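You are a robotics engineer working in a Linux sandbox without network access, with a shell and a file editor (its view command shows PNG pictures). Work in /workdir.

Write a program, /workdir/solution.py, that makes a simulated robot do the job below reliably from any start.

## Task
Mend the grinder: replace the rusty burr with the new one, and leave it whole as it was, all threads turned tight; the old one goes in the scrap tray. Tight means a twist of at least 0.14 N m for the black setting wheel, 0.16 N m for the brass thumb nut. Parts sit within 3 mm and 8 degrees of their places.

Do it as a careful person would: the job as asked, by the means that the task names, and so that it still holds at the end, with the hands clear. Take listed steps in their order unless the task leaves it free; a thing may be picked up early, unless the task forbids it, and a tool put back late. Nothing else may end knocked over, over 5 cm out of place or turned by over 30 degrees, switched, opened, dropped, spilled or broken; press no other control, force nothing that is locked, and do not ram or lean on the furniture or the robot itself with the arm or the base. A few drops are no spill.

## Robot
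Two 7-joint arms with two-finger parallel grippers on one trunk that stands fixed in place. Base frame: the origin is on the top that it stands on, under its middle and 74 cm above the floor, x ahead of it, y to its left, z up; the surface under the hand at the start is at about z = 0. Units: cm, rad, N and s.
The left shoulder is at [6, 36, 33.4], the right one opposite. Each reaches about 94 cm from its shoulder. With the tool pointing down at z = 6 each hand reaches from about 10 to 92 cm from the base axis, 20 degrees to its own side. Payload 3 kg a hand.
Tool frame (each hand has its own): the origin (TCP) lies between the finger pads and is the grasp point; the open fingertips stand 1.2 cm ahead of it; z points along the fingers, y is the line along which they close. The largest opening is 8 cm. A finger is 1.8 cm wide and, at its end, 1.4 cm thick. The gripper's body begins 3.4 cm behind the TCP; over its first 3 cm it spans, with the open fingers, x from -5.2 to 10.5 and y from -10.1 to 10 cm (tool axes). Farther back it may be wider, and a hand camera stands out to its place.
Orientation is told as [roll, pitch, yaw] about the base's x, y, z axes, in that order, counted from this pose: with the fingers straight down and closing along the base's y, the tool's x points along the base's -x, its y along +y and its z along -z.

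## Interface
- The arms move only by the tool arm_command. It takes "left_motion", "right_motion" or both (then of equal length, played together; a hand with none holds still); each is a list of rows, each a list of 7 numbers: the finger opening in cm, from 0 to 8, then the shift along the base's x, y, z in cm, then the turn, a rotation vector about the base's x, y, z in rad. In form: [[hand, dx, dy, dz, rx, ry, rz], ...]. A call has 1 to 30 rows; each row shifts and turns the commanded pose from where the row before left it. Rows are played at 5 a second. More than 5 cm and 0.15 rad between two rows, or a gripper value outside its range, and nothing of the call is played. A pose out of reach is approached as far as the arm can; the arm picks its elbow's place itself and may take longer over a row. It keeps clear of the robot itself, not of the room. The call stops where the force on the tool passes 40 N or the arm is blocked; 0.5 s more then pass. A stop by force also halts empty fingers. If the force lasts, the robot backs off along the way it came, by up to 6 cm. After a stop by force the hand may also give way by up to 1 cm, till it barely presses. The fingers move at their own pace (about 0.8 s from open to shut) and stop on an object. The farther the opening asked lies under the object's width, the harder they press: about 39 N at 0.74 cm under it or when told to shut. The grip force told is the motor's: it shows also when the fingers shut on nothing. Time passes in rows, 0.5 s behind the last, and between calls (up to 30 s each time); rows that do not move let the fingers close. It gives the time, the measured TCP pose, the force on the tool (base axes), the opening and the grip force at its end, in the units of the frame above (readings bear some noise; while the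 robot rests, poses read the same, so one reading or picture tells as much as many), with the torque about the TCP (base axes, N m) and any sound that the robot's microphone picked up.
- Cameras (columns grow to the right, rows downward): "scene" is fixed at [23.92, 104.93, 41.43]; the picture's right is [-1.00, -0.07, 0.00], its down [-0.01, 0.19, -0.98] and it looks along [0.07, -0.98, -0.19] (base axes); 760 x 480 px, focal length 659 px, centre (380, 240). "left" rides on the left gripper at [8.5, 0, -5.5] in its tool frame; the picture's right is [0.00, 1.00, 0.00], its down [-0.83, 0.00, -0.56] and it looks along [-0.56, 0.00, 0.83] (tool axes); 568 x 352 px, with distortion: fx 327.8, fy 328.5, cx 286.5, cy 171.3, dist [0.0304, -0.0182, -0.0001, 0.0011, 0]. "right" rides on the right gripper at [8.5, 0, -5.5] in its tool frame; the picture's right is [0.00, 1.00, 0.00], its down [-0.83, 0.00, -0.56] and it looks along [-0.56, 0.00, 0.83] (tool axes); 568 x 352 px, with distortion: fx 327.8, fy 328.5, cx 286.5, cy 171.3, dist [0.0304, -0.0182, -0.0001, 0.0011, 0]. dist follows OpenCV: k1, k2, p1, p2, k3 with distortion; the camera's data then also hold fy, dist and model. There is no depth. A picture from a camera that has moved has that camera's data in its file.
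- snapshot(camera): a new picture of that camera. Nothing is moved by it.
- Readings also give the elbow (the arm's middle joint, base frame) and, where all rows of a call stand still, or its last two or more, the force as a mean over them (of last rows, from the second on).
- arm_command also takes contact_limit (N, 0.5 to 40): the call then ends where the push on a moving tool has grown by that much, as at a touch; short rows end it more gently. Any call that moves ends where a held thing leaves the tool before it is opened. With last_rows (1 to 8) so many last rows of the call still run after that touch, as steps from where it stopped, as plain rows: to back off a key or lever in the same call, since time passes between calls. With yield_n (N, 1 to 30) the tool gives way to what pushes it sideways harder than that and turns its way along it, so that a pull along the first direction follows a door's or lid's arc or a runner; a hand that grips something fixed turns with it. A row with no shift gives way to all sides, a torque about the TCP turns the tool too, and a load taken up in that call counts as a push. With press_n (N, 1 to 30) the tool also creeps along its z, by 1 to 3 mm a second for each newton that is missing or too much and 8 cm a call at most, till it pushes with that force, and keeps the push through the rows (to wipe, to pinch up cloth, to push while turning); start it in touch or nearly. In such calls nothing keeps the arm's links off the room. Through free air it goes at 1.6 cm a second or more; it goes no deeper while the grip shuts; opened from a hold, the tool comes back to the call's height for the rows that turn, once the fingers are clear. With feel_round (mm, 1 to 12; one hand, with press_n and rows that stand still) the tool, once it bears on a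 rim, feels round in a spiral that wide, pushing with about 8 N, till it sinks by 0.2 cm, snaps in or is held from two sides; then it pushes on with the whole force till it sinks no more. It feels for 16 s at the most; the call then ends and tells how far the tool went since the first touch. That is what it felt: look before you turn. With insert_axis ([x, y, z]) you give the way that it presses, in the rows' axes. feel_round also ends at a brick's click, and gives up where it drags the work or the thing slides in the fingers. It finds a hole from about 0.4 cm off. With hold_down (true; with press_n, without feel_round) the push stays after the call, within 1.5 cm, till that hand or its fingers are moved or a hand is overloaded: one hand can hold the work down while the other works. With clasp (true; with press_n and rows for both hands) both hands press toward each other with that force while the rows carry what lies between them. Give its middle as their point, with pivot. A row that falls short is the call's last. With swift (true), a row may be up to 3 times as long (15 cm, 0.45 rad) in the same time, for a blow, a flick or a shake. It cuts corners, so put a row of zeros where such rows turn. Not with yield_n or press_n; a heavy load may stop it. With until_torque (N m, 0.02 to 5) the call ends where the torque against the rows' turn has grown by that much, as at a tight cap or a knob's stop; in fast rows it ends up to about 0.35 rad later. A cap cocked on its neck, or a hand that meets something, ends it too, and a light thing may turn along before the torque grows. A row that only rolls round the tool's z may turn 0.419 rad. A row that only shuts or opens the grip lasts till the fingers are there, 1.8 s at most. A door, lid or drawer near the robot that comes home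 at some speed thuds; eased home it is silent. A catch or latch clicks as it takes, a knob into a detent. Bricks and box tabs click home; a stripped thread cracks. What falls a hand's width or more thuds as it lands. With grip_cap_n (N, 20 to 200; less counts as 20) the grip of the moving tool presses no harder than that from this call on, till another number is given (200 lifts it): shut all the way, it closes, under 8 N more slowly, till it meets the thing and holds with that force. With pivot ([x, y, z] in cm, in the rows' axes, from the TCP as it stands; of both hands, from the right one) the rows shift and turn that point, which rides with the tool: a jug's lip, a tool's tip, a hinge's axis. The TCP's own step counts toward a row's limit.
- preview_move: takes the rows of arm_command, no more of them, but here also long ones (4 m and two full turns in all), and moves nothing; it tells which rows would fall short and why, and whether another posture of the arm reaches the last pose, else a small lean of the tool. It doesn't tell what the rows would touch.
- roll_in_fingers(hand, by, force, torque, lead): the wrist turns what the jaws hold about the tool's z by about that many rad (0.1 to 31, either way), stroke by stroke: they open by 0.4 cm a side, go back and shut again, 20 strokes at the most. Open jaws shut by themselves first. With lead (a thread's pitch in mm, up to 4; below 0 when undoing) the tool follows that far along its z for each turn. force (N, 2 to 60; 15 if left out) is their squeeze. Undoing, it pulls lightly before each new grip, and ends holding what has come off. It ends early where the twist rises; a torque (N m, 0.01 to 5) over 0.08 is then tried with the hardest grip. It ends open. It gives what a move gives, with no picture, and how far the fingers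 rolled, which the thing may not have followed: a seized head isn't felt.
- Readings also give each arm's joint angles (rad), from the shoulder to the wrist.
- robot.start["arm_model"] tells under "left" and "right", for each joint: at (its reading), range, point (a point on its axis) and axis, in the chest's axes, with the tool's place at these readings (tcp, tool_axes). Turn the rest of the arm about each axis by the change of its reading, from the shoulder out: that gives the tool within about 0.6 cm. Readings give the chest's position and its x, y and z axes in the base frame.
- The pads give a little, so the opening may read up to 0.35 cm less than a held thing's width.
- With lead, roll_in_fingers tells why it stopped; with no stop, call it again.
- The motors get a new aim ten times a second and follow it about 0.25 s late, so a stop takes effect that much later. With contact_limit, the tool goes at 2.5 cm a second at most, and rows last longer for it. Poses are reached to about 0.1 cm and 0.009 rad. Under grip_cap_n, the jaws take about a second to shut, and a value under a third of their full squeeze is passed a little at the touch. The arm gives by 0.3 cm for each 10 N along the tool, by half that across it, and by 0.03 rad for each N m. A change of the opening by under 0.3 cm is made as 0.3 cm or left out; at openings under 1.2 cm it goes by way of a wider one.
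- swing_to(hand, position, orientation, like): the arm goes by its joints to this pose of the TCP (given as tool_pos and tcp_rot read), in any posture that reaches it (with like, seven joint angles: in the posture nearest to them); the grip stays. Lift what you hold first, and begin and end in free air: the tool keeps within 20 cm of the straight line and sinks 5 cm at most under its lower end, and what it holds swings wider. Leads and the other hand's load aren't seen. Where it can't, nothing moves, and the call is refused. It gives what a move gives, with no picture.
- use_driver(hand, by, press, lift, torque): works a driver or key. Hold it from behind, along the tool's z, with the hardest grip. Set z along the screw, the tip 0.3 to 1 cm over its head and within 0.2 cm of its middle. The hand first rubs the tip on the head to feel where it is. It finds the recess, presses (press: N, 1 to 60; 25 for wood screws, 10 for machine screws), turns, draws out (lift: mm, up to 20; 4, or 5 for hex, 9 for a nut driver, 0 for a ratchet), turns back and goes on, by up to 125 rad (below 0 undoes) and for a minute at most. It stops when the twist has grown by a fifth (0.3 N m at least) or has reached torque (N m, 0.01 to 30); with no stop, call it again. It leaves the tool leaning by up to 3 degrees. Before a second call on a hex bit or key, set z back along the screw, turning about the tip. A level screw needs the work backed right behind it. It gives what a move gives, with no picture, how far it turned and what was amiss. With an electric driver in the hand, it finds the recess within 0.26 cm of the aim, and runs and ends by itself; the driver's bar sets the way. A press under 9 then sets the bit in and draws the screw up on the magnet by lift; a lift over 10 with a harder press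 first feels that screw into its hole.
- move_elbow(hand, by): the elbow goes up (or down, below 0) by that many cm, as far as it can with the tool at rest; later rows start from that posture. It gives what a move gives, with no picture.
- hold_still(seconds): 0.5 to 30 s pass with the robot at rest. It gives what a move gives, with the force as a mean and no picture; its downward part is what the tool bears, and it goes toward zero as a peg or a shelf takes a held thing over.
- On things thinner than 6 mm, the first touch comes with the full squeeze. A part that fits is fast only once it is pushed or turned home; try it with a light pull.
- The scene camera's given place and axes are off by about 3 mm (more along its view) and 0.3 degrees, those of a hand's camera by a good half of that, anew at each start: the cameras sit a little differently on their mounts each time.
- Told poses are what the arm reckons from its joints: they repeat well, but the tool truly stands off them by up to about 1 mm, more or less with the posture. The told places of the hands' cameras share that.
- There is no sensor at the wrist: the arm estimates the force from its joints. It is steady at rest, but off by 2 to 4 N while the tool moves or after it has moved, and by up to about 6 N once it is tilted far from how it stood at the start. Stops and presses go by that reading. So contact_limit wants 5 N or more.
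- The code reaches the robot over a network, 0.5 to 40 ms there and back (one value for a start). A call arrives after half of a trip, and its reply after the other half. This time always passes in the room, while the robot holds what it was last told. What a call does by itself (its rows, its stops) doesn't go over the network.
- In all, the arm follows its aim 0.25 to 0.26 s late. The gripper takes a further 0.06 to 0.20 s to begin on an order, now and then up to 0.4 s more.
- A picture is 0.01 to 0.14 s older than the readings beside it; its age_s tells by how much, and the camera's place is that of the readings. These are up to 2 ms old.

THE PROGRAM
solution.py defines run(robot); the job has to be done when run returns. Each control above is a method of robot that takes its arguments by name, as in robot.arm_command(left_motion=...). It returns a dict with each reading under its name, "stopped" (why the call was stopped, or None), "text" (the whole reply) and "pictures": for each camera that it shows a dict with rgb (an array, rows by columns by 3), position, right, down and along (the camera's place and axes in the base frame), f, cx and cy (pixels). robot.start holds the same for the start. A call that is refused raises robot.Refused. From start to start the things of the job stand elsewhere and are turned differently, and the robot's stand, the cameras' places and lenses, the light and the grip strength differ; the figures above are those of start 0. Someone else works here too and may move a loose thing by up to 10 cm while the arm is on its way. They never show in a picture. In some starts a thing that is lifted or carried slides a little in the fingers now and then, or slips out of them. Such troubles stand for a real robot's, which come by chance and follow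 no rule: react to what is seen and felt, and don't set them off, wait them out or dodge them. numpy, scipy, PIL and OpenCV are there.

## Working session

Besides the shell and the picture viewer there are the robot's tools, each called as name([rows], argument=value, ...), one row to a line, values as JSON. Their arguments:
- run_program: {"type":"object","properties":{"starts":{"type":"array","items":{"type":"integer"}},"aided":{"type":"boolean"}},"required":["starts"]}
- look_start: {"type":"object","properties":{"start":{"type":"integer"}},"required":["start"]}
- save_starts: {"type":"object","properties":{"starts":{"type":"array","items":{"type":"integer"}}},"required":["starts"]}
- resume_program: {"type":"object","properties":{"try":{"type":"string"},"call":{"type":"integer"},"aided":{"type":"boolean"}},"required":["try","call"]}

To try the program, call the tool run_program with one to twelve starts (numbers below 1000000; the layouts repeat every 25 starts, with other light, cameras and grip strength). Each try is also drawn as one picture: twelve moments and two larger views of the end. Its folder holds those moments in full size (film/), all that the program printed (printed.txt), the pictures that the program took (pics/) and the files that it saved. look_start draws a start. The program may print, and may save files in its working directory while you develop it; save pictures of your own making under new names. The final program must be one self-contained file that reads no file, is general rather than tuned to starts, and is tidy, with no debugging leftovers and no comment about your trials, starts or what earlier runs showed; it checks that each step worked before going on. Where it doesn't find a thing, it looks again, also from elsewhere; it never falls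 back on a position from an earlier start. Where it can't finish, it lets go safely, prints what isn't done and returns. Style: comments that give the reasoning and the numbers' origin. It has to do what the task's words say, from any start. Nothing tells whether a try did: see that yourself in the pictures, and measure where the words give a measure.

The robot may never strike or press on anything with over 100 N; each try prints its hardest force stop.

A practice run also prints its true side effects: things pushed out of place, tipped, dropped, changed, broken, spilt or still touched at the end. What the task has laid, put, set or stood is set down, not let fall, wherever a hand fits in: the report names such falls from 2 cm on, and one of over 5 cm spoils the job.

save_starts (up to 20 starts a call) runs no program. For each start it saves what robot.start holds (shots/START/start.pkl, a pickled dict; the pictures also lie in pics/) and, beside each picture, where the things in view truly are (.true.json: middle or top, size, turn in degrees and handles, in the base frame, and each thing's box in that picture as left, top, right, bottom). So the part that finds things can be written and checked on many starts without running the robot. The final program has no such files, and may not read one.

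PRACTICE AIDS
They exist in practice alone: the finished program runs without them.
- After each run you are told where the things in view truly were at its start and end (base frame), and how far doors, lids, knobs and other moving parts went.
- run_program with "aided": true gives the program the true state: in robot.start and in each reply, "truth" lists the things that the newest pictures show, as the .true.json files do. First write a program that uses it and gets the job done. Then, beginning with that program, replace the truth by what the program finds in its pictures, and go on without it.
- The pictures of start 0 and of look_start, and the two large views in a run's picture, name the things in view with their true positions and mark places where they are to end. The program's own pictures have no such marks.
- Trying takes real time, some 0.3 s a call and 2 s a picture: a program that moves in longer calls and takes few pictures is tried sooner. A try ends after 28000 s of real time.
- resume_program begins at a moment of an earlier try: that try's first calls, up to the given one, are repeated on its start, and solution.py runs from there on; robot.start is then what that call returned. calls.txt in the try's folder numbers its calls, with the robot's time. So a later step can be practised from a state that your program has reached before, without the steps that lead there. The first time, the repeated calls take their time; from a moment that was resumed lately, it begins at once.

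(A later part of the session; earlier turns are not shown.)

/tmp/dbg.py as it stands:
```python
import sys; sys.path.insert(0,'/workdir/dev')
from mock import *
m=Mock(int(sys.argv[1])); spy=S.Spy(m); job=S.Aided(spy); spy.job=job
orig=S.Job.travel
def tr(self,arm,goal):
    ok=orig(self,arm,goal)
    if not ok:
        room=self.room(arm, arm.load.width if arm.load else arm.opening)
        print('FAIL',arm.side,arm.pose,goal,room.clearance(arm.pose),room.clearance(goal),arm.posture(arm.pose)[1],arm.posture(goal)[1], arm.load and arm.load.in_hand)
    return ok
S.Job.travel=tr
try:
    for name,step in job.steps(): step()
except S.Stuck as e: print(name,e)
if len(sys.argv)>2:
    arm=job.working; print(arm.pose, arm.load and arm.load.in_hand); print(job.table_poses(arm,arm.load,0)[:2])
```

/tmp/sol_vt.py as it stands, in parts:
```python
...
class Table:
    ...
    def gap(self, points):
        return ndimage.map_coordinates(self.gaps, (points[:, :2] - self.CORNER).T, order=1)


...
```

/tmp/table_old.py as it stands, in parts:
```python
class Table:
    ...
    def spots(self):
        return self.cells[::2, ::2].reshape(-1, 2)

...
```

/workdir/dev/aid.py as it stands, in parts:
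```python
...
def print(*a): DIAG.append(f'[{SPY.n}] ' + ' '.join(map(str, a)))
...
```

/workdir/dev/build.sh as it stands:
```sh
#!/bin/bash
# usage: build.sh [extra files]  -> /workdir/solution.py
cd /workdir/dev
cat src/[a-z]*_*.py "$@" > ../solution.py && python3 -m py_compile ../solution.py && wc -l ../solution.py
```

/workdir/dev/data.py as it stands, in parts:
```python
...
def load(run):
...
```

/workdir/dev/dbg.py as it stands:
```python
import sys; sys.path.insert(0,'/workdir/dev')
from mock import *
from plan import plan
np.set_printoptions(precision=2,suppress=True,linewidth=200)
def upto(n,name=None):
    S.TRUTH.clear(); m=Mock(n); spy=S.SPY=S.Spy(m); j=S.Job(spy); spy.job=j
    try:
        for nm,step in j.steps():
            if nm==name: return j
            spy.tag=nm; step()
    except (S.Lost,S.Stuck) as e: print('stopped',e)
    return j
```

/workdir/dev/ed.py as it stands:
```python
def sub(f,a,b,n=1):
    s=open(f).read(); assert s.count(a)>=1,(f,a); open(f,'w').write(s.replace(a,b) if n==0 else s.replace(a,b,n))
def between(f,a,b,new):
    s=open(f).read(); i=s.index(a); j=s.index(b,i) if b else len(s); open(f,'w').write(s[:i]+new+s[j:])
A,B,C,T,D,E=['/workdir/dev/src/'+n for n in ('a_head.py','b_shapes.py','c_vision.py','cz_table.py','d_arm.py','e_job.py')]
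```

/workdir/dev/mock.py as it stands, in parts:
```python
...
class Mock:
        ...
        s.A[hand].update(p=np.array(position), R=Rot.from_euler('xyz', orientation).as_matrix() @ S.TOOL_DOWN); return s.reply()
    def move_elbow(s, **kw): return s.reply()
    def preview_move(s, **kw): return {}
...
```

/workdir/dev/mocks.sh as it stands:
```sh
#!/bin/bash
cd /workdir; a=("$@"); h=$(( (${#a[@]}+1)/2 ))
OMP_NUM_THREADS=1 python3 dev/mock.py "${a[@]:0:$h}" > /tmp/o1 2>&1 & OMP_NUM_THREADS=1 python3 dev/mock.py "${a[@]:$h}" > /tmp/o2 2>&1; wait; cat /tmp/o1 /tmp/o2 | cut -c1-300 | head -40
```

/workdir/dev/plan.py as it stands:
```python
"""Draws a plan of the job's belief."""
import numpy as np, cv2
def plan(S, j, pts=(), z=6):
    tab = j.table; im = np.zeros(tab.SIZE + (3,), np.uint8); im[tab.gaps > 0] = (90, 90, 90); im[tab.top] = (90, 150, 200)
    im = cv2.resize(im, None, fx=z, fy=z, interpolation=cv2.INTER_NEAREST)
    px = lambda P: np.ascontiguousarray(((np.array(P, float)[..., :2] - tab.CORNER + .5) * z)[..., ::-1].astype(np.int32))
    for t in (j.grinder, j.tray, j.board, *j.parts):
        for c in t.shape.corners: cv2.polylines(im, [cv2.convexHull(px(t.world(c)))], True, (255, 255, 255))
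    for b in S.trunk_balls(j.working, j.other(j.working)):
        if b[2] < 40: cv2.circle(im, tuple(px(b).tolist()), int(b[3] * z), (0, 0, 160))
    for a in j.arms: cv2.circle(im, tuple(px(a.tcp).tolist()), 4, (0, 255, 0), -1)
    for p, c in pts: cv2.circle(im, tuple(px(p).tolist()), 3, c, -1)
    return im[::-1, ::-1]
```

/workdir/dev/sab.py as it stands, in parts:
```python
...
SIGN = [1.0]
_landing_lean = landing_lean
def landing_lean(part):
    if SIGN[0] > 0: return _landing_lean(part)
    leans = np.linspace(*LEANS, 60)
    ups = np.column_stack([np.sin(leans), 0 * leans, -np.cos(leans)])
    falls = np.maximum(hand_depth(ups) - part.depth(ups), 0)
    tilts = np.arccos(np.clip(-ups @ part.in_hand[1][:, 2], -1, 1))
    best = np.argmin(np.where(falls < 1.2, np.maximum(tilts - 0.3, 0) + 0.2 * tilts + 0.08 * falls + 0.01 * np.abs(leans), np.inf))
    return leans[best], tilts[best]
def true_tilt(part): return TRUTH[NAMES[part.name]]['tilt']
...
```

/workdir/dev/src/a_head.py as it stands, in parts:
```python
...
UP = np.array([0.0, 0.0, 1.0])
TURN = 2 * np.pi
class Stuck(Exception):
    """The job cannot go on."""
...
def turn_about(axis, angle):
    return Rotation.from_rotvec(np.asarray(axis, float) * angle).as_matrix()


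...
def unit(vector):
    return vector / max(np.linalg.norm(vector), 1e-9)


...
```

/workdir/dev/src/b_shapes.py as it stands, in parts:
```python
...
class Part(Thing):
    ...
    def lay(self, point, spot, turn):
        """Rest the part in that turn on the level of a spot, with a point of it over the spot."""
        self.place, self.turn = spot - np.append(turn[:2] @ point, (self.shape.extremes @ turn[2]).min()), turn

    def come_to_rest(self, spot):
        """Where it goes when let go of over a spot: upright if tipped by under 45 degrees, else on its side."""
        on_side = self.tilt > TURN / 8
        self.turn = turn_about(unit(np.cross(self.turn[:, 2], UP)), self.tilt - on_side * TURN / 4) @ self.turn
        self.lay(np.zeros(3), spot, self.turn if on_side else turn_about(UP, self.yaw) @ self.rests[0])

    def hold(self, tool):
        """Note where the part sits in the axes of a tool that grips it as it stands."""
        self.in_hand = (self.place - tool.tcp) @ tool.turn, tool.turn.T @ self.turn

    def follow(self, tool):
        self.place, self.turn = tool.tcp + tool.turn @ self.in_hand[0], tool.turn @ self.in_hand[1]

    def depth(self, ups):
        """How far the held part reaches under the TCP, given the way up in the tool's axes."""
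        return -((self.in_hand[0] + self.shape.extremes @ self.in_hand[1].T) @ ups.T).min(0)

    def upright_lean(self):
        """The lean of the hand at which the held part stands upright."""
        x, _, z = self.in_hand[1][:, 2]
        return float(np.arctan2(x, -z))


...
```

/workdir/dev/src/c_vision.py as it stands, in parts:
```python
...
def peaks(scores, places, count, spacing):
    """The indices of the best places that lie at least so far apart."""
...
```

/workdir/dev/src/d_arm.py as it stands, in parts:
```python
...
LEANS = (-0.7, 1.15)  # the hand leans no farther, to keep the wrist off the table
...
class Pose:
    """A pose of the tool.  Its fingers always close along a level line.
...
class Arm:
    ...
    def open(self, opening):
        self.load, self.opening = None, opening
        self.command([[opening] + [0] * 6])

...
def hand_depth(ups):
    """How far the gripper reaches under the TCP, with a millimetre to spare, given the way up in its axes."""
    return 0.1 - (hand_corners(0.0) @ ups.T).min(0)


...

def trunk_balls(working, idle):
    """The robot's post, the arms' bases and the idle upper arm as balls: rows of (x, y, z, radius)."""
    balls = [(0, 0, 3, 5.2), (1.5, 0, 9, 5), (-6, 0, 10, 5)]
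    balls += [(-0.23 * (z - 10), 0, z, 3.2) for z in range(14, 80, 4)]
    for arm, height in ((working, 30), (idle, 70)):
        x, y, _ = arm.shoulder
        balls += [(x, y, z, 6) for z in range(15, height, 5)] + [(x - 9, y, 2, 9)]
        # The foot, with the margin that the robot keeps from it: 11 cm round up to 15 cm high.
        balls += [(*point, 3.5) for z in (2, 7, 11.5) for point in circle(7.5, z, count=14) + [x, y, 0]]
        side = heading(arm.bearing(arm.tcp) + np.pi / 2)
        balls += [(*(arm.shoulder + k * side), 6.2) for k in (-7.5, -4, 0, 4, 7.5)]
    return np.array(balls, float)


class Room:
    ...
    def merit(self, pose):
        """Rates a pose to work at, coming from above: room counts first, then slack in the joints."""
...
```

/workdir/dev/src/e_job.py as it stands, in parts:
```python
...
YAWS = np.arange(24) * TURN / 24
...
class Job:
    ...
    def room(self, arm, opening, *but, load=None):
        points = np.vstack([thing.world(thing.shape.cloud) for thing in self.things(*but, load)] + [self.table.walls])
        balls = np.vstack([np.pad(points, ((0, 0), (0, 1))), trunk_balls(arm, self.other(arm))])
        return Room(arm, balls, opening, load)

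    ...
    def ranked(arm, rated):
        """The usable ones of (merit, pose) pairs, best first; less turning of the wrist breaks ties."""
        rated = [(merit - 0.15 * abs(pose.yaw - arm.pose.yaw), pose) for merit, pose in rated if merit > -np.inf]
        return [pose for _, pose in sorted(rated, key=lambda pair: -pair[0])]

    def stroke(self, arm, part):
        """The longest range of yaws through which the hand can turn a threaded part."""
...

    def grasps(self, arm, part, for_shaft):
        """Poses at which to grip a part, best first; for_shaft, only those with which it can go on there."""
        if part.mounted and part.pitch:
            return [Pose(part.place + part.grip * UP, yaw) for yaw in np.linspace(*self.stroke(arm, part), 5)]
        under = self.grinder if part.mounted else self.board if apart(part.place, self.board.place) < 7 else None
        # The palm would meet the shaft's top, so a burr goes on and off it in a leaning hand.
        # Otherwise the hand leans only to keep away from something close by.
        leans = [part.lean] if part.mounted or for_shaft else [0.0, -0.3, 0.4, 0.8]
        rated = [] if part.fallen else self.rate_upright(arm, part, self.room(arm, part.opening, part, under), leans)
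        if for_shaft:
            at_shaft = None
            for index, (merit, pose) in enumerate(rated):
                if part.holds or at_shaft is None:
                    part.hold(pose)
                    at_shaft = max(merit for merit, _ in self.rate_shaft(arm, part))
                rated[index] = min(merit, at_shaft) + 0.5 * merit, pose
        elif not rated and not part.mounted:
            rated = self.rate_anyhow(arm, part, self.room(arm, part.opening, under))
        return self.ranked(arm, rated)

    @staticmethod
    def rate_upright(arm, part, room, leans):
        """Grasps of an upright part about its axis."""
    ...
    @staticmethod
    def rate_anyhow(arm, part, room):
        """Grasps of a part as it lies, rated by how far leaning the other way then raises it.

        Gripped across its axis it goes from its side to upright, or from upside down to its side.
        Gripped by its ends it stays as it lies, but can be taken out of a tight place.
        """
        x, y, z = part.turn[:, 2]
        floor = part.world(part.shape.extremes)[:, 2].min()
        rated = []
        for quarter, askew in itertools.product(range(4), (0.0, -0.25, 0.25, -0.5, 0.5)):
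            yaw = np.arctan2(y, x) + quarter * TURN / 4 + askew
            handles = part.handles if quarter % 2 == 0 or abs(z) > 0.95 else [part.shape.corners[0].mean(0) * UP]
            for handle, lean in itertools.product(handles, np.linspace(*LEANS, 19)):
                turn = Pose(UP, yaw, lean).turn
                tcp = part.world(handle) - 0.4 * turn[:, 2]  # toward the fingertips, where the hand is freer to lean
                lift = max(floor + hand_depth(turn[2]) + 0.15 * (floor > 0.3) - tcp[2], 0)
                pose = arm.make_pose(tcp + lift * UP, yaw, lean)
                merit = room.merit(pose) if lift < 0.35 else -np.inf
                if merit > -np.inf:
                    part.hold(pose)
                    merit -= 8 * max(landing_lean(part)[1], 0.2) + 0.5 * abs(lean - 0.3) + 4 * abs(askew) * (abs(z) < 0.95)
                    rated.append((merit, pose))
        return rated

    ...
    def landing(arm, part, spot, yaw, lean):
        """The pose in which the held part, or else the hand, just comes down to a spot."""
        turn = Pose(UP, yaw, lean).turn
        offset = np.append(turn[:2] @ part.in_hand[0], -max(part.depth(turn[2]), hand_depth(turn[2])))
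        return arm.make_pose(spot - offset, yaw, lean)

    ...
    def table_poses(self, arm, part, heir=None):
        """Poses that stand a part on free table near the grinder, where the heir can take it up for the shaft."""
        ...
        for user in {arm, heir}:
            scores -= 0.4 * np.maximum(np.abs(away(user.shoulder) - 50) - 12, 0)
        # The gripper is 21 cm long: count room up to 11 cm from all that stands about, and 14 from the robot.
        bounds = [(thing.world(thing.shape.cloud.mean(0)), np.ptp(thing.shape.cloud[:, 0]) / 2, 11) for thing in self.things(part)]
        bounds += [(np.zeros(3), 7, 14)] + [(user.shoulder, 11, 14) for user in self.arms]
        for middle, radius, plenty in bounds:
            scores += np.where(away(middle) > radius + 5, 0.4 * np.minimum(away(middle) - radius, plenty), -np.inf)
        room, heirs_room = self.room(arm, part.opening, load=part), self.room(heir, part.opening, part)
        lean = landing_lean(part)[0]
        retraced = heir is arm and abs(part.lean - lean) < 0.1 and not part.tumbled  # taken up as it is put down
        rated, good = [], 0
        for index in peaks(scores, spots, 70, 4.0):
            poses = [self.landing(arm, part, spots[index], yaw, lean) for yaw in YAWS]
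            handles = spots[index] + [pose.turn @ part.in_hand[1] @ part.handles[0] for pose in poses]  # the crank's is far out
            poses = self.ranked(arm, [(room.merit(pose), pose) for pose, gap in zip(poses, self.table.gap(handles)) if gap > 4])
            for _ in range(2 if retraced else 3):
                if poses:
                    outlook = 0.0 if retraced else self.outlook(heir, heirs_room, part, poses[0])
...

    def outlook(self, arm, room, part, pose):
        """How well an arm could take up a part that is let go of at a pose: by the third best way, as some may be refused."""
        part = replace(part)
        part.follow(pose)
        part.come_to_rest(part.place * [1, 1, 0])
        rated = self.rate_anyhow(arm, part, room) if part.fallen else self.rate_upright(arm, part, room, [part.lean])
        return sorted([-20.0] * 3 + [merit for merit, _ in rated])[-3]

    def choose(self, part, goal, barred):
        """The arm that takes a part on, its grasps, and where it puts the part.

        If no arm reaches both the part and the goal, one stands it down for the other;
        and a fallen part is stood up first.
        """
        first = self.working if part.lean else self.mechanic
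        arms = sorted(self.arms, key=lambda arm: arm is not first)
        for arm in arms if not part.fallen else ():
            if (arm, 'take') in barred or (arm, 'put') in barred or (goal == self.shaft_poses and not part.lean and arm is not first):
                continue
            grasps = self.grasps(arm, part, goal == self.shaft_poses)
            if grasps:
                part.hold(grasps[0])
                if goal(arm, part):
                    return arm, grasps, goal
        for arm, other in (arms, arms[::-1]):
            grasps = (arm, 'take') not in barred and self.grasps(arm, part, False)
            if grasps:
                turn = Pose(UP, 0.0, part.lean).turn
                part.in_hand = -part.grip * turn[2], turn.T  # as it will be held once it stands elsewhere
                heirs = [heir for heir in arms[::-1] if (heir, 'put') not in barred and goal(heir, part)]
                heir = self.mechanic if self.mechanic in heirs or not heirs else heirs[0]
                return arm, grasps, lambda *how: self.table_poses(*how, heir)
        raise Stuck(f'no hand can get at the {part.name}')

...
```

```bash
cd /workdir; cat > dev/plans.py <<'EOF'
"""python3 plans.py '{start: plan}' -> dev/plans_now.py"""
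import sys, json, glob
P = eval(sys.argv[1]); out = {}
for n, plan in P.items():
    g = [t['centre'] for f in glob.glob(f'/workdir/shots/{n % 25}/pics/*.true.json') for t in json.load(open(f))['things'] if t['name'] == 'grinder body'][0]
    out[tuple(g[:2])] = plan
open('/workdir/dev/plans_now.py', 'w').write(f'PLANS = {out!r}\n'); print(out)
EOF
python3 dev/plans.py "{
40:(1,'nut',['flip','up',(14,.9),(16,1.1),(12,.5)]),
44:(1,'nut',['flip','up',(14,1.1),'new','flip','up']),
46:(3,'wheel',['flip','on']),
49:(0,'new',['flip','up',(14,0.),(16,1.1),(12,-.3)]),
43:(4,'hopper',['flip','up',(16,1.0)]),
32:(2,'crank',[(14,.9),(17,0.),(15,1.1),(12,.5)]),
45:(4,'hopper',[(16,1.0),'flip','up']),
29:(3,'wheel',[(14,1.1),(16,.9),(14,.6),'on'])}"; dev/build.sh aid.py sab.py plans_now.py; sed -i 's/^        n = int(self.robot.*$//' dev/sab.py; sed -i "s/    def move_elbow(s, \*\*kw): return s.reply()/    def move_elbow(s, **kw): return s.reply()\n    hold_still = move_elbow/" dev/mock.py; time dev/mocks.sh 46 49 40 43; cut -c1-150 /tmp/mock46.txt /tmp/mock40.txt | head -60
```

```text
{(23.3, -18.3): (1, 'nut', ['flip', 'up', (14, 0.9), (16, 1.1), (12, 0.5)]), (20.4, 20.7): (1, 'nut', ['flip', 'up', (14, 1.1), 'new', 'flip', 'up']), (22.7, -6.9): (3, 'wheel', ['flip', 'on']), (18.9, -23.8): (0, 'new', ['flip', 'up', (14, 0.0), (16, 1.1), (12, -0.3)]), (24.3, -12.6): (4, 'hopper', ['flip', 'up', (16, 1.0)]), (17.4, 15.7): (2, 'crank', [(14, 0.9), (17, 0.0), (15, 1.1), (12, 0.5)]), (17.8, -16.2): (4, 'hopper', [(16, 1.0), 'flip', 'up']), (20.9, -10.7): (3, 'wheel', [(14, 1.1), (16, 0.9), (14, 0.6), 'on'])}
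1895 ../solution.py
46 llllll not whole [383] DONE cpu 45 t 463 calls 383 retries 1 []
49 llllll not whole [302] DONE cpu 93 t 267 calls 302 retries 3 []
40 lll not whole [522] STOPPED stand up the thumb nut: the thumb nut did not get there in 12 tries t 493 calls 522 retries 12 []
43 llllllll not whole [345] DONE cpu 140 t 406 calls 345 retries 1 []
[33] find the things ok t=38 call 33 l
[88] take off the thumb nut ok t=122 call 88 l
[109] take off the crank ok t=146 call 109 l
[155] take off the setting wheel ok t=218 call 155 l
[176] flip: the setting wheel needs a fresh look
   recognise 194 setting wheel q 1.09 views 2 at [36.1 -5.6  1.5] tilt 90 yaw -74; true [36.2, -5.6, 1.5] 90 -75
[194] flip 0 setting wheel true tilt 90 believed 90
[216] flip: the setting wheel needs a fresh look
   recognise 230 setting wheel q 1.07 views 2 at [34.5 -8.7  1.5] tilt 90 yaw 34; true [34.6, -8.7, 1.5] 90 35
[230] flip 1 setting wheel true tilt 90 believed 90
[252] flip: the setting wheel needs a fresh look
   recognise 272 setting wheel q 1.09 views 2 at [ 37.4 -13.2   1.5] tilt 90 yaw -30; true [37.4, -13.2, 1.5] 90 -30
[272] flip 2 setting wheel true tilt 90 believed 90
[272] flip the setting wheel ok t=327 call 272 l
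[294] Trying again: the setting wheel needs a fresh look.
   recognise 307 setting wheel q 1.09 views 2 at [ 32.9 -27.1   0.7] tilt 0 yaw -2; true [33.0, -27.1, 0.6] 0 -135
[381] setting wheel: 4.4 turns, twists [0.3 0.3]
[383] put on the setting wheel ok t=464 call 383 l
[383] DONE cpu 45
[33] find the things ok t=39 call 33 l
[88] take off the thumb nut ok t=123 call 88 l
[111] flip: the thumb nut needs a fresh look
   recognise 126 thumb nut q 0.96 views 2 at [26.3 -6.3  1.2] tilt 90 yaw 135; true [26.3, -6.3, 1.2] 90 135
[126] flip 0 thumb nut true tilt 90 believed 90
[150] flip: the thumb nut needs a fresh look
   recognise 165 thumb nut q 1.01 views 2 at [26.2 -6.7  1.1] tilt 0 yaw 4; true [26.3, -6.7, 0.7] 180 -45
[165] flip 1 thumb nut true tilt 180 believed 0
[165] MISREAD, set from truth
[165] flip the thumb nut ok t=200 call 165 l
[188] Trying again: the thumb nut needs a fresh look.
   recognise 198 thumb nut q 0.93 views 1 at [19.3 17.9  1.2] tilt 90 yaw 75; true [19.3, 17.9, 1.2] 90 75
[218] Trying again: the thumb nut needs a fresh look.
   recognise 228 thumb nut q 0.93 views 1 at [19.2 17.8  1.2] tilt 90 yaw 75; true [19.2, 17.8, 1.2] 90 75
[248] Trying again: the thumb nut needs a fresh look.
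   recognise 258 thumb nut q 0.92 views 1 at [19.2 17.8  1.2] tilt 90 yaw 75; true [19.2, 17.8, 1.2] 90 75
[278] Trying again: the thumb nut needs a fresh look.
   recognise 288 thumb nut q 0.93 views 1 at [19.2 17.8  1.2] tilt 90 yaw 75; true [19.2, 17.8, 1.2] 90 75
[308] Trying again: the thumb nut needs a fresh look.
   recognise 318 thumb nut q 0.93 views 1 at [19.2 17.8  1.2] tilt 90 yaw 75; true [19.2, 17.8, 1.2] 90 75
[338] Trying again: the thumb nut needs a fresh look.
   recognise 348 thumb nut q 0.92 views 1 at [19.2 17.8  1.2] tilt 90 yaw 75; true [19.2, 17.8, 1.2] 90 75
[368] Trying again: the thumb nut needs a fresh look.
   recognise 378 thumb nut q 0.93 views 1 at [19.2 17.8  1.2] tilt 90 yaw 75; true [19.2, 17.8, 1.2] 90 75
[398] Trying again: the thumb nut needs a fresh look.
   recognise 408 thumb nut q 0.93 views 1 at [19.2 17.8  1.2] tilt 90 yaw 75; true [19.2, 17.8, 1.2] 90 75
[428] Trying again: the thumb nut needs a fresh look.
   recognise 438 thumb nut q 0.92 views 1 at [19.2 17.8  1.2] tilt 90 yaw 75; true [19.2, 17.8, 1.2] 90 75
[458] Trying again: the thumb nut needs a fresh look.
   recognise 468 thumb nut q 0.93 views 1 at [19.2 17.8  1.2] tilt 90 yaw 75; true [19.2, 17.8, 1.2] 90 75
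[488] Trying again: the thumb nut needs a fresh look.
   recognise 498 thumb nut q 0.93 views 1 at [19.2 17.8  1.2] tilt 90 yaw 75; true [19.2, 17.8, 1.2] 90 75
[518] Trying again: the thumb nut needs a fresh look.
[522] STOPPED stand up the thumb nut: the thumb nut did not get there in 12 tries
real	5m23.856s
user	7m35.753s
sys	0m6.006s
```

```bash
cd /workdir; cat > /tmp/t8.py <<'EOF'
import sys; sys.path.insert(0,'/workdir/dev')
from dbg import *
j=upto(40,'take off the crank'); a=j.working; p=j.nut
p.lay(np.array([0,0,.8]),np.array([19.2,17.8,0]),S.turn_about(S.UP,np.radians(75))@p.rests[1])
for arm in j.arms:
    r=sorted(j.rate_anyhow(arm,p,j.room(arm,p.opening,j.board)),key=lambda x:-x[0]); print(arm.side,len(r))
    for m,pose in r[:14]: p.hold(pose); print('  %.1f'%m,pose.tcp,'%.2f %.2f'%(pose.yaw,pose.lean),np.array(S.landing_lean(p)))
arm,gr,t=j.choose(p,j.table_poses,set()); print(arm.side,gr[0]); p.hold(gr[0]); p.tumbled=True; arm.load=p
hr=j.room(arm,p.opening,p)
for pose in t(arm,p)[:14]: print(pose.tcp,'%.2f %.2f'%(pose.yaw,pose.lean),'%.1f'%j.outlook(arm,hr,p,pose))
cv2.imwrite('/workdir/v/m1.png',plan(S,j))
EOF
python3 /tmp/t8.py | cut -c1-200
```

```text
left 12
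  -5.8 [19.13 17.56  1.62] -1.83 0.53 [1.09 1.02]
  -6.1 [19.13 17.52  1.63] -1.83 0.64 [1.09 1.12]
  -6.2 [19.19 17.58  1.59] -1.58 0.43 [1.09 0.94]
  -6.5 [19.18 17.55  1.62] -1.58 0.53 [1.09 1.04]
  -7.0 [19.12 17.49  1.63] -1.83 0.74 [1.09 1.22]
  -7.1 [19.07 17.54  1.63] -2.08 0.64 [1.09 1.13]
  -7.2 [19.18 17.51  1.63] -1.58 0.64 [1.09 1.13]
  -7.4 [19.06 17.52  1.63] -2.08 0.74 [1.09 1.23]
  -7.8 [19.11 17.46  1.61] -1.83 0.84 [1.09 1.33]
  -8.2 [19.04 17.49  1.61] -2.08 0.84 [1.09 1.33]
  -8.5 [19.1  17.44  1.79] -1.83 0.94 [1.12 1.4 ]
  -11.9 [19.22 17.6   1.6 ] -4.47 -0.39 [-0.54  1.44]
right 126
  0.2 [19.21 17.82  1.62] 4.45 -0.19 [1.02 0.36]
  0.1 [19.22 17.86  1.61] 4.45 -0.29 [0.99 0.29]
  -0.1 [19.2  17.78  1.63] 4.45 -0.08 [1.06 0.43]
  -0.8 [19.19 17.74  1.63] 4.45 0.02 [1.06 0.53]
  -1.2 [19.19 17.9   1.6 ] 4.70 -0.39 [0.99 0.31]
  -1.3 [19.19 17.87  1.61] 4.70 -0.29 [1.02 0.36]
  -1.6 [19.17 17.7   1.63] 4.45 0.12 [1.06 0.64]
  -1.7 [19.19 17.83  1.62] 4.70 -0.19 [1.06 0.41]
  -1.9 [19.2  17.78  1.63] 4.20 -0.08 [1.06 0.49]
  -2.1 [19.18 17.74  1.63] 4.20 0.02 [1.06 0.58]
  -2.4 [19.19 17.78  1.63] 4.70 -0.08 [1.06 0.49]
  -2.8 [19.16 17.67  1.62] 4.45 0.22 [1.06 0.74]
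  -2.8 [19.16 17.71  1.63] 4.20 0.12 [1.06 0.68]
  -2.8 [19.21 17.84  1.62] 1.31 0.22 [-0.57  0.77]
left Pose(tcp=array([19.13, 17.56,  1.62]), yaw=np.float64(-1.8325957145940457), lean=np.float64(0.5333333333333334))
[19.07 17.25  2.7 ] -1.83 1.09 -6.3
[ 31.81 -39.19   2.7 ] 0.79 1.09 -20.0
[ 35.87 -39.23   2.7 ] 1.05 1.09 -20.0
```

```bash
cd /workdir; cat > /tmp/e8.py <<'EOF'
import sys; sys.path.insert(0,'/workdir/dev')
from ed import *
between(D,"def landing_lean","def trunk_balls",'''def landing_leans(part):
    """Leans at which to set a held part down, and how far from upright each leaves it.

    The first raises it most, the second just enough to tip it the same way, and the third is the
    easiest for the arm.  The camera on one side and the box on the other limit the lean near the
    table; a fallen part is let go of from up to 1.2 cm if that is what it takes.
    """
    leans = np.append(np.linspace(*LEANS, 60), np.clip(part.upright_lean(), *LEANS))
    ups = np.column_stack([np.sin(leans), 0 * leans, -np.cos(leans)])
    falls = np.maximum(hand_depth(ups) - part.depth(ups), 0)
    tilts = np.arccos(np.clip(ups @ part.in_hand[1][:, 2], -1, 1))
    heights = part.depth(ups) + ups @ (part.in_hand[0] + part.in_hand[1] @ part.shape.cloud.mean(0))  # of its middle
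    costs = (np.maximum(tilts - 0.3, 0) + 0.2 * tilts + 0.08 * falls + 0.02 * heights + 0.01 * np.abs(leans),
             np.abs(leans - 0.2) + 10 * part.resting_tilt(tilts + 0.05), np.abs(leans - 0.2))
    best = [np.argmin(np.where(falls < 1.2, cost, np.inf)) for cost in costs]
    return leans[best], tilts[best]


''')
between(B,"    def come_to_rest","    def hold(self",'''    def resting_tilt(self, tilt):
        """Upright, on its side or upside down: how it ends at the worst if let go of at a tilt."""
        edge = np.arctan2(self.width / 2, self.shape.cloud[:, 2].mean())  # where its middle is over its rim
        return np.digitize(tilt + 0.17, [edge, np.pi - edge]) * TURN / 4

    def come_to_rest(self, spot):
        tilt = self.resting_tilt(self.tilt) * self.tumbled
        self.turn = turn_about(unit(np.cross(self.turn[:, 2], UP)), self.tilt - tilt) @ self.turn
        self.lay(np.zeros(3), spot, self.turn if tilt else turn_about(UP, self.yaw) @ self.rests[0])

''')
sub(E,'''    def grasps(self, arm, part, for_shaft):
        """Poses at which to grip a part, best first; for_shaft, only those with which it can go on there."""
        if part.mounted and part.pitch:
            return [Pose(part.place + part.grip * UP, yaw) for yaw in np.linspace(*self.stroke(arm, part), 5)]
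''','''    def rate_grasps(self, arm, part, for_shaft):
        """(merit, pose) pairs for gripping a part; for_shaft, only in ways with which it can go on there."""
        if part.mounted and part.pitch:  # best at the beginning of a stroke
            return [(-yaw, Pose(part.place + part.grip * UP, yaw)) for yaw in np.linspace(*self.stroke(arm, part), 5)]
''')
sub(E,"""            rated = self.rate_anyhow(arm, part, self.room(arm, part.opening, under))
        return self.ranked(arm, rated)
""","""            rated = [(merit - 4, pose) for merit, pose in self.rate_anyhow(arm, part, self.room(arm, part.opening, under))]
        return rated
""")
sub(E,"def rate_anyhow(arm, part, room):","def rate_anyhow(arm, part, room, quarters=range(4), skews=(0.0, -0.25, 0.25, -0.5, 0.5)):")
sub(E,"itertools.product(range(4), (0.0, -0.25, 0.25, -0.5, 0.5))","itertools.product(quarters, skews)")
sub(E,"landing_lean(part)[1]","landing_leans(part)[1][0]")
between(E,"        lean = landing_lean(part)[0]\n","    def outlook(self",'''        leans = np.unique(landing_leans(part)[0][:3 if part.tumbled else 1])
        retraced = heir is arm and abs(part.lean - leans[0]) < 0.1 and not part.tumbled  # taken up as it is put down
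        rated, good = [], 0
        for index, lean in itertools.product(peaks(scores, spots, 70, 4.0), leans):
            poses = [self.landing(arm, part, spots[index], yaw, lean) for yaw in YAWS]
            handles = spots[index] + [pose.turn @ part.in_hand[1] @ part.handles[0] for pose in poses]  # the crank's is far out
            poses = self.ranked(arm, [(room.merit(pose), pose) for pose, gap in zip(poses, self.table.gap(handles)) if gap > 4])
            for _ in range(2 if retraced else 4):
                if poses:
                    outlook = 0.0 if retraced else self.outlook(heir, heirs_room, part, poses[0])
                    rated.append((scores[index] + room.merit(poses[0]) + outlook, poses[0]))
                    good += outlook > -4
                    poses = [pose for pose in poses if abs(pose.yaw - poses[0].yaw) > 0.7]
            if good >= 12 * len(leans) or len(rated) >= 150:
                break
        return self.ranked(arm, rated)

''')
between(E,"        part = replace(part)\n","    def choose(self",'''        part = replace(part)
        part.follow(pose)
        tilt = part.tilt
        part.come_to_rest(part.place * [1, 1, 0])
        if part.fallen:
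            rated = [(merit - 4, pose) for merit, pose in self.rate_anyhow(arm, part, room, (0, 2), (0.0,))]
        else:
            rated = self.rate_upright(arm, part, room, [part.lean])
        return sorted([-25.0] * 3 + [merit for merit, _ in rated])[-3] - 3 * tilt + 8 * part.tumbled

''')
between(E,"            grasps = self.grasps(arm, part, goal == self.shaft_poses)","        raise Stuck(f'no hand can get at",'''            grasps = self.ranked(arm, self.rate_grasps(arm, part, goal == self.shaft_poses))
            if grasps:
                part.hold(grasps[0])
                if goal(arm, part):
                    return arm, grasps, goal
        rated = {arm: self.rate_grasps(arm, part, False) for arm in arms if (arm, 'take') not in barred}
        if any(rated.values()):
            arm = max(rated, key=lambda arm: max([-np.inf] + [merit for merit, _ in rated[arm]]) + 3 * (arm is first))
            turn = Pose(UP, 0.0, part.lean).turn
            part.in_hand = -part.grip * turn[2], turn.T  # as it will be held once it stands elsewhere
            heirs = [heir for heir in arms[::-1] if (heir, 'put') not in barred and goal(heir, replace(part, tumbled=False))]
            heir = self.mechanic if self.mechanic in heirs or not heirs else heirs[0]
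            return arm, self.ranked(arm, rated[arm]), lambda *how: self.table_poses(*how, heir)
''')
s=open('/workdir/dev/sab.py').read()
s=s.replace("_landing_lean = landing_lean\ndef landing_lean(part):\n    if SIGN[0] > 0: return _landing_lean(part)","_landing_leans = landing_leans\ndef landing_leans(part):\n    if SIGN[0] > 0: return _landing_leans(part)").replace("    return leans[best], tilts[best]","    return leans[[best]], tilts[[best]]")
open('/workdir/dev/sab.py','w').write(s)
EOF
python3 /tmp/e8.py; sed -n '/def choose/,/def bring/p' dev/src/e_job.py
```

```text
    def choose(self, part, goal, barred):
        """The arm that takes a part on, its grasps, and where it puts the part.

        If no arm reaches both the part and the goal, one stands it down for the other;
        and a fallen part is stood up first.
        """
        first = self.working if part.lean else self.mechanic
        arms = sorted(self.arms, key=lambda arm: arm is not first)
        for arm in arms if not part.fallen else ():
            if (arm, 'take') in barred or (arm, 'put') in barred or (goal == self.shaft_poses and not part.lean and arm is not first):
                continue
            grasps = self.ranked(arm, self.rate_grasps(arm, part, goal == self.shaft_poses))
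            if grasps:
                part.hold(grasps[0])
                if goal(arm, part):
                    return arm, grasps, goal
        rated = {arm: self.rate_grasps(arm, part, False) for arm in arms if (arm, 'take') not in barred}
        if any(rated.values()):
            arm = max(rated, key=lambda arm: max([-np.inf] + [merit for merit, _ in rated[arm]]) + 3 * (arm is first))
            turn = Pose(UP, 0.0, part.lean).turn
            part.in_hand = -part.grip * turn[2], turn.T  # as it will be held once it stands elsewhere
            heirs = [heir for heir in arms[::-1] if (heir, 'put') not in barred and goal(heir, replace(part, tumbled=False))]
            heir = self.mechanic if self.mechanic in heirs or not heirs else heirs[0]
            return arm, self.ranked(arm, rated[arm]), lambda *how: self.table_poses(*how, heir)
        raise Stuck(f'no hand can get at the {part.name}')

    # -- taking and putting

    def bring(self, part, goal):
```

```bash
cd /workdir; wc -l dev/src/*; cat dev/build.sh; cat dev/mocks.sh
```

```text
   60 dev/src/a_head.py
  211 dev/src/b_shapes.py
  278 dev/src/c_vision.py
   59 dev/src/cz_table.py
  412 dev/src/d_arm.py
  751 dev/src/e_job.py
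 1771 total
#!/bin/bash
# usage: build.sh [extra files]  -> /workdir/solution.py
cd /workdir/dev
cat src/[a-z]*_*.py "$@" > ../solution.py && python3 -m py_compile ../solution.py && wc -l ../solution.py
#!/bin/bash
cd /workdir; a=("$@"); h=$(( (${#a[@]}+1)/2 ))
OMP_NUM_THREADS=1 python3 dev/mock.py "${a[@]:0:$h}" > /tmp/o1 2>&1 & OMP_NUM_THREADS=1 python3 dev/mock.py "${a[@]:$h}" > /tmp/o2 2>&1; wait; cat /tmp/o1 /tmp/o2 | cut -c1-300 | head -40
```

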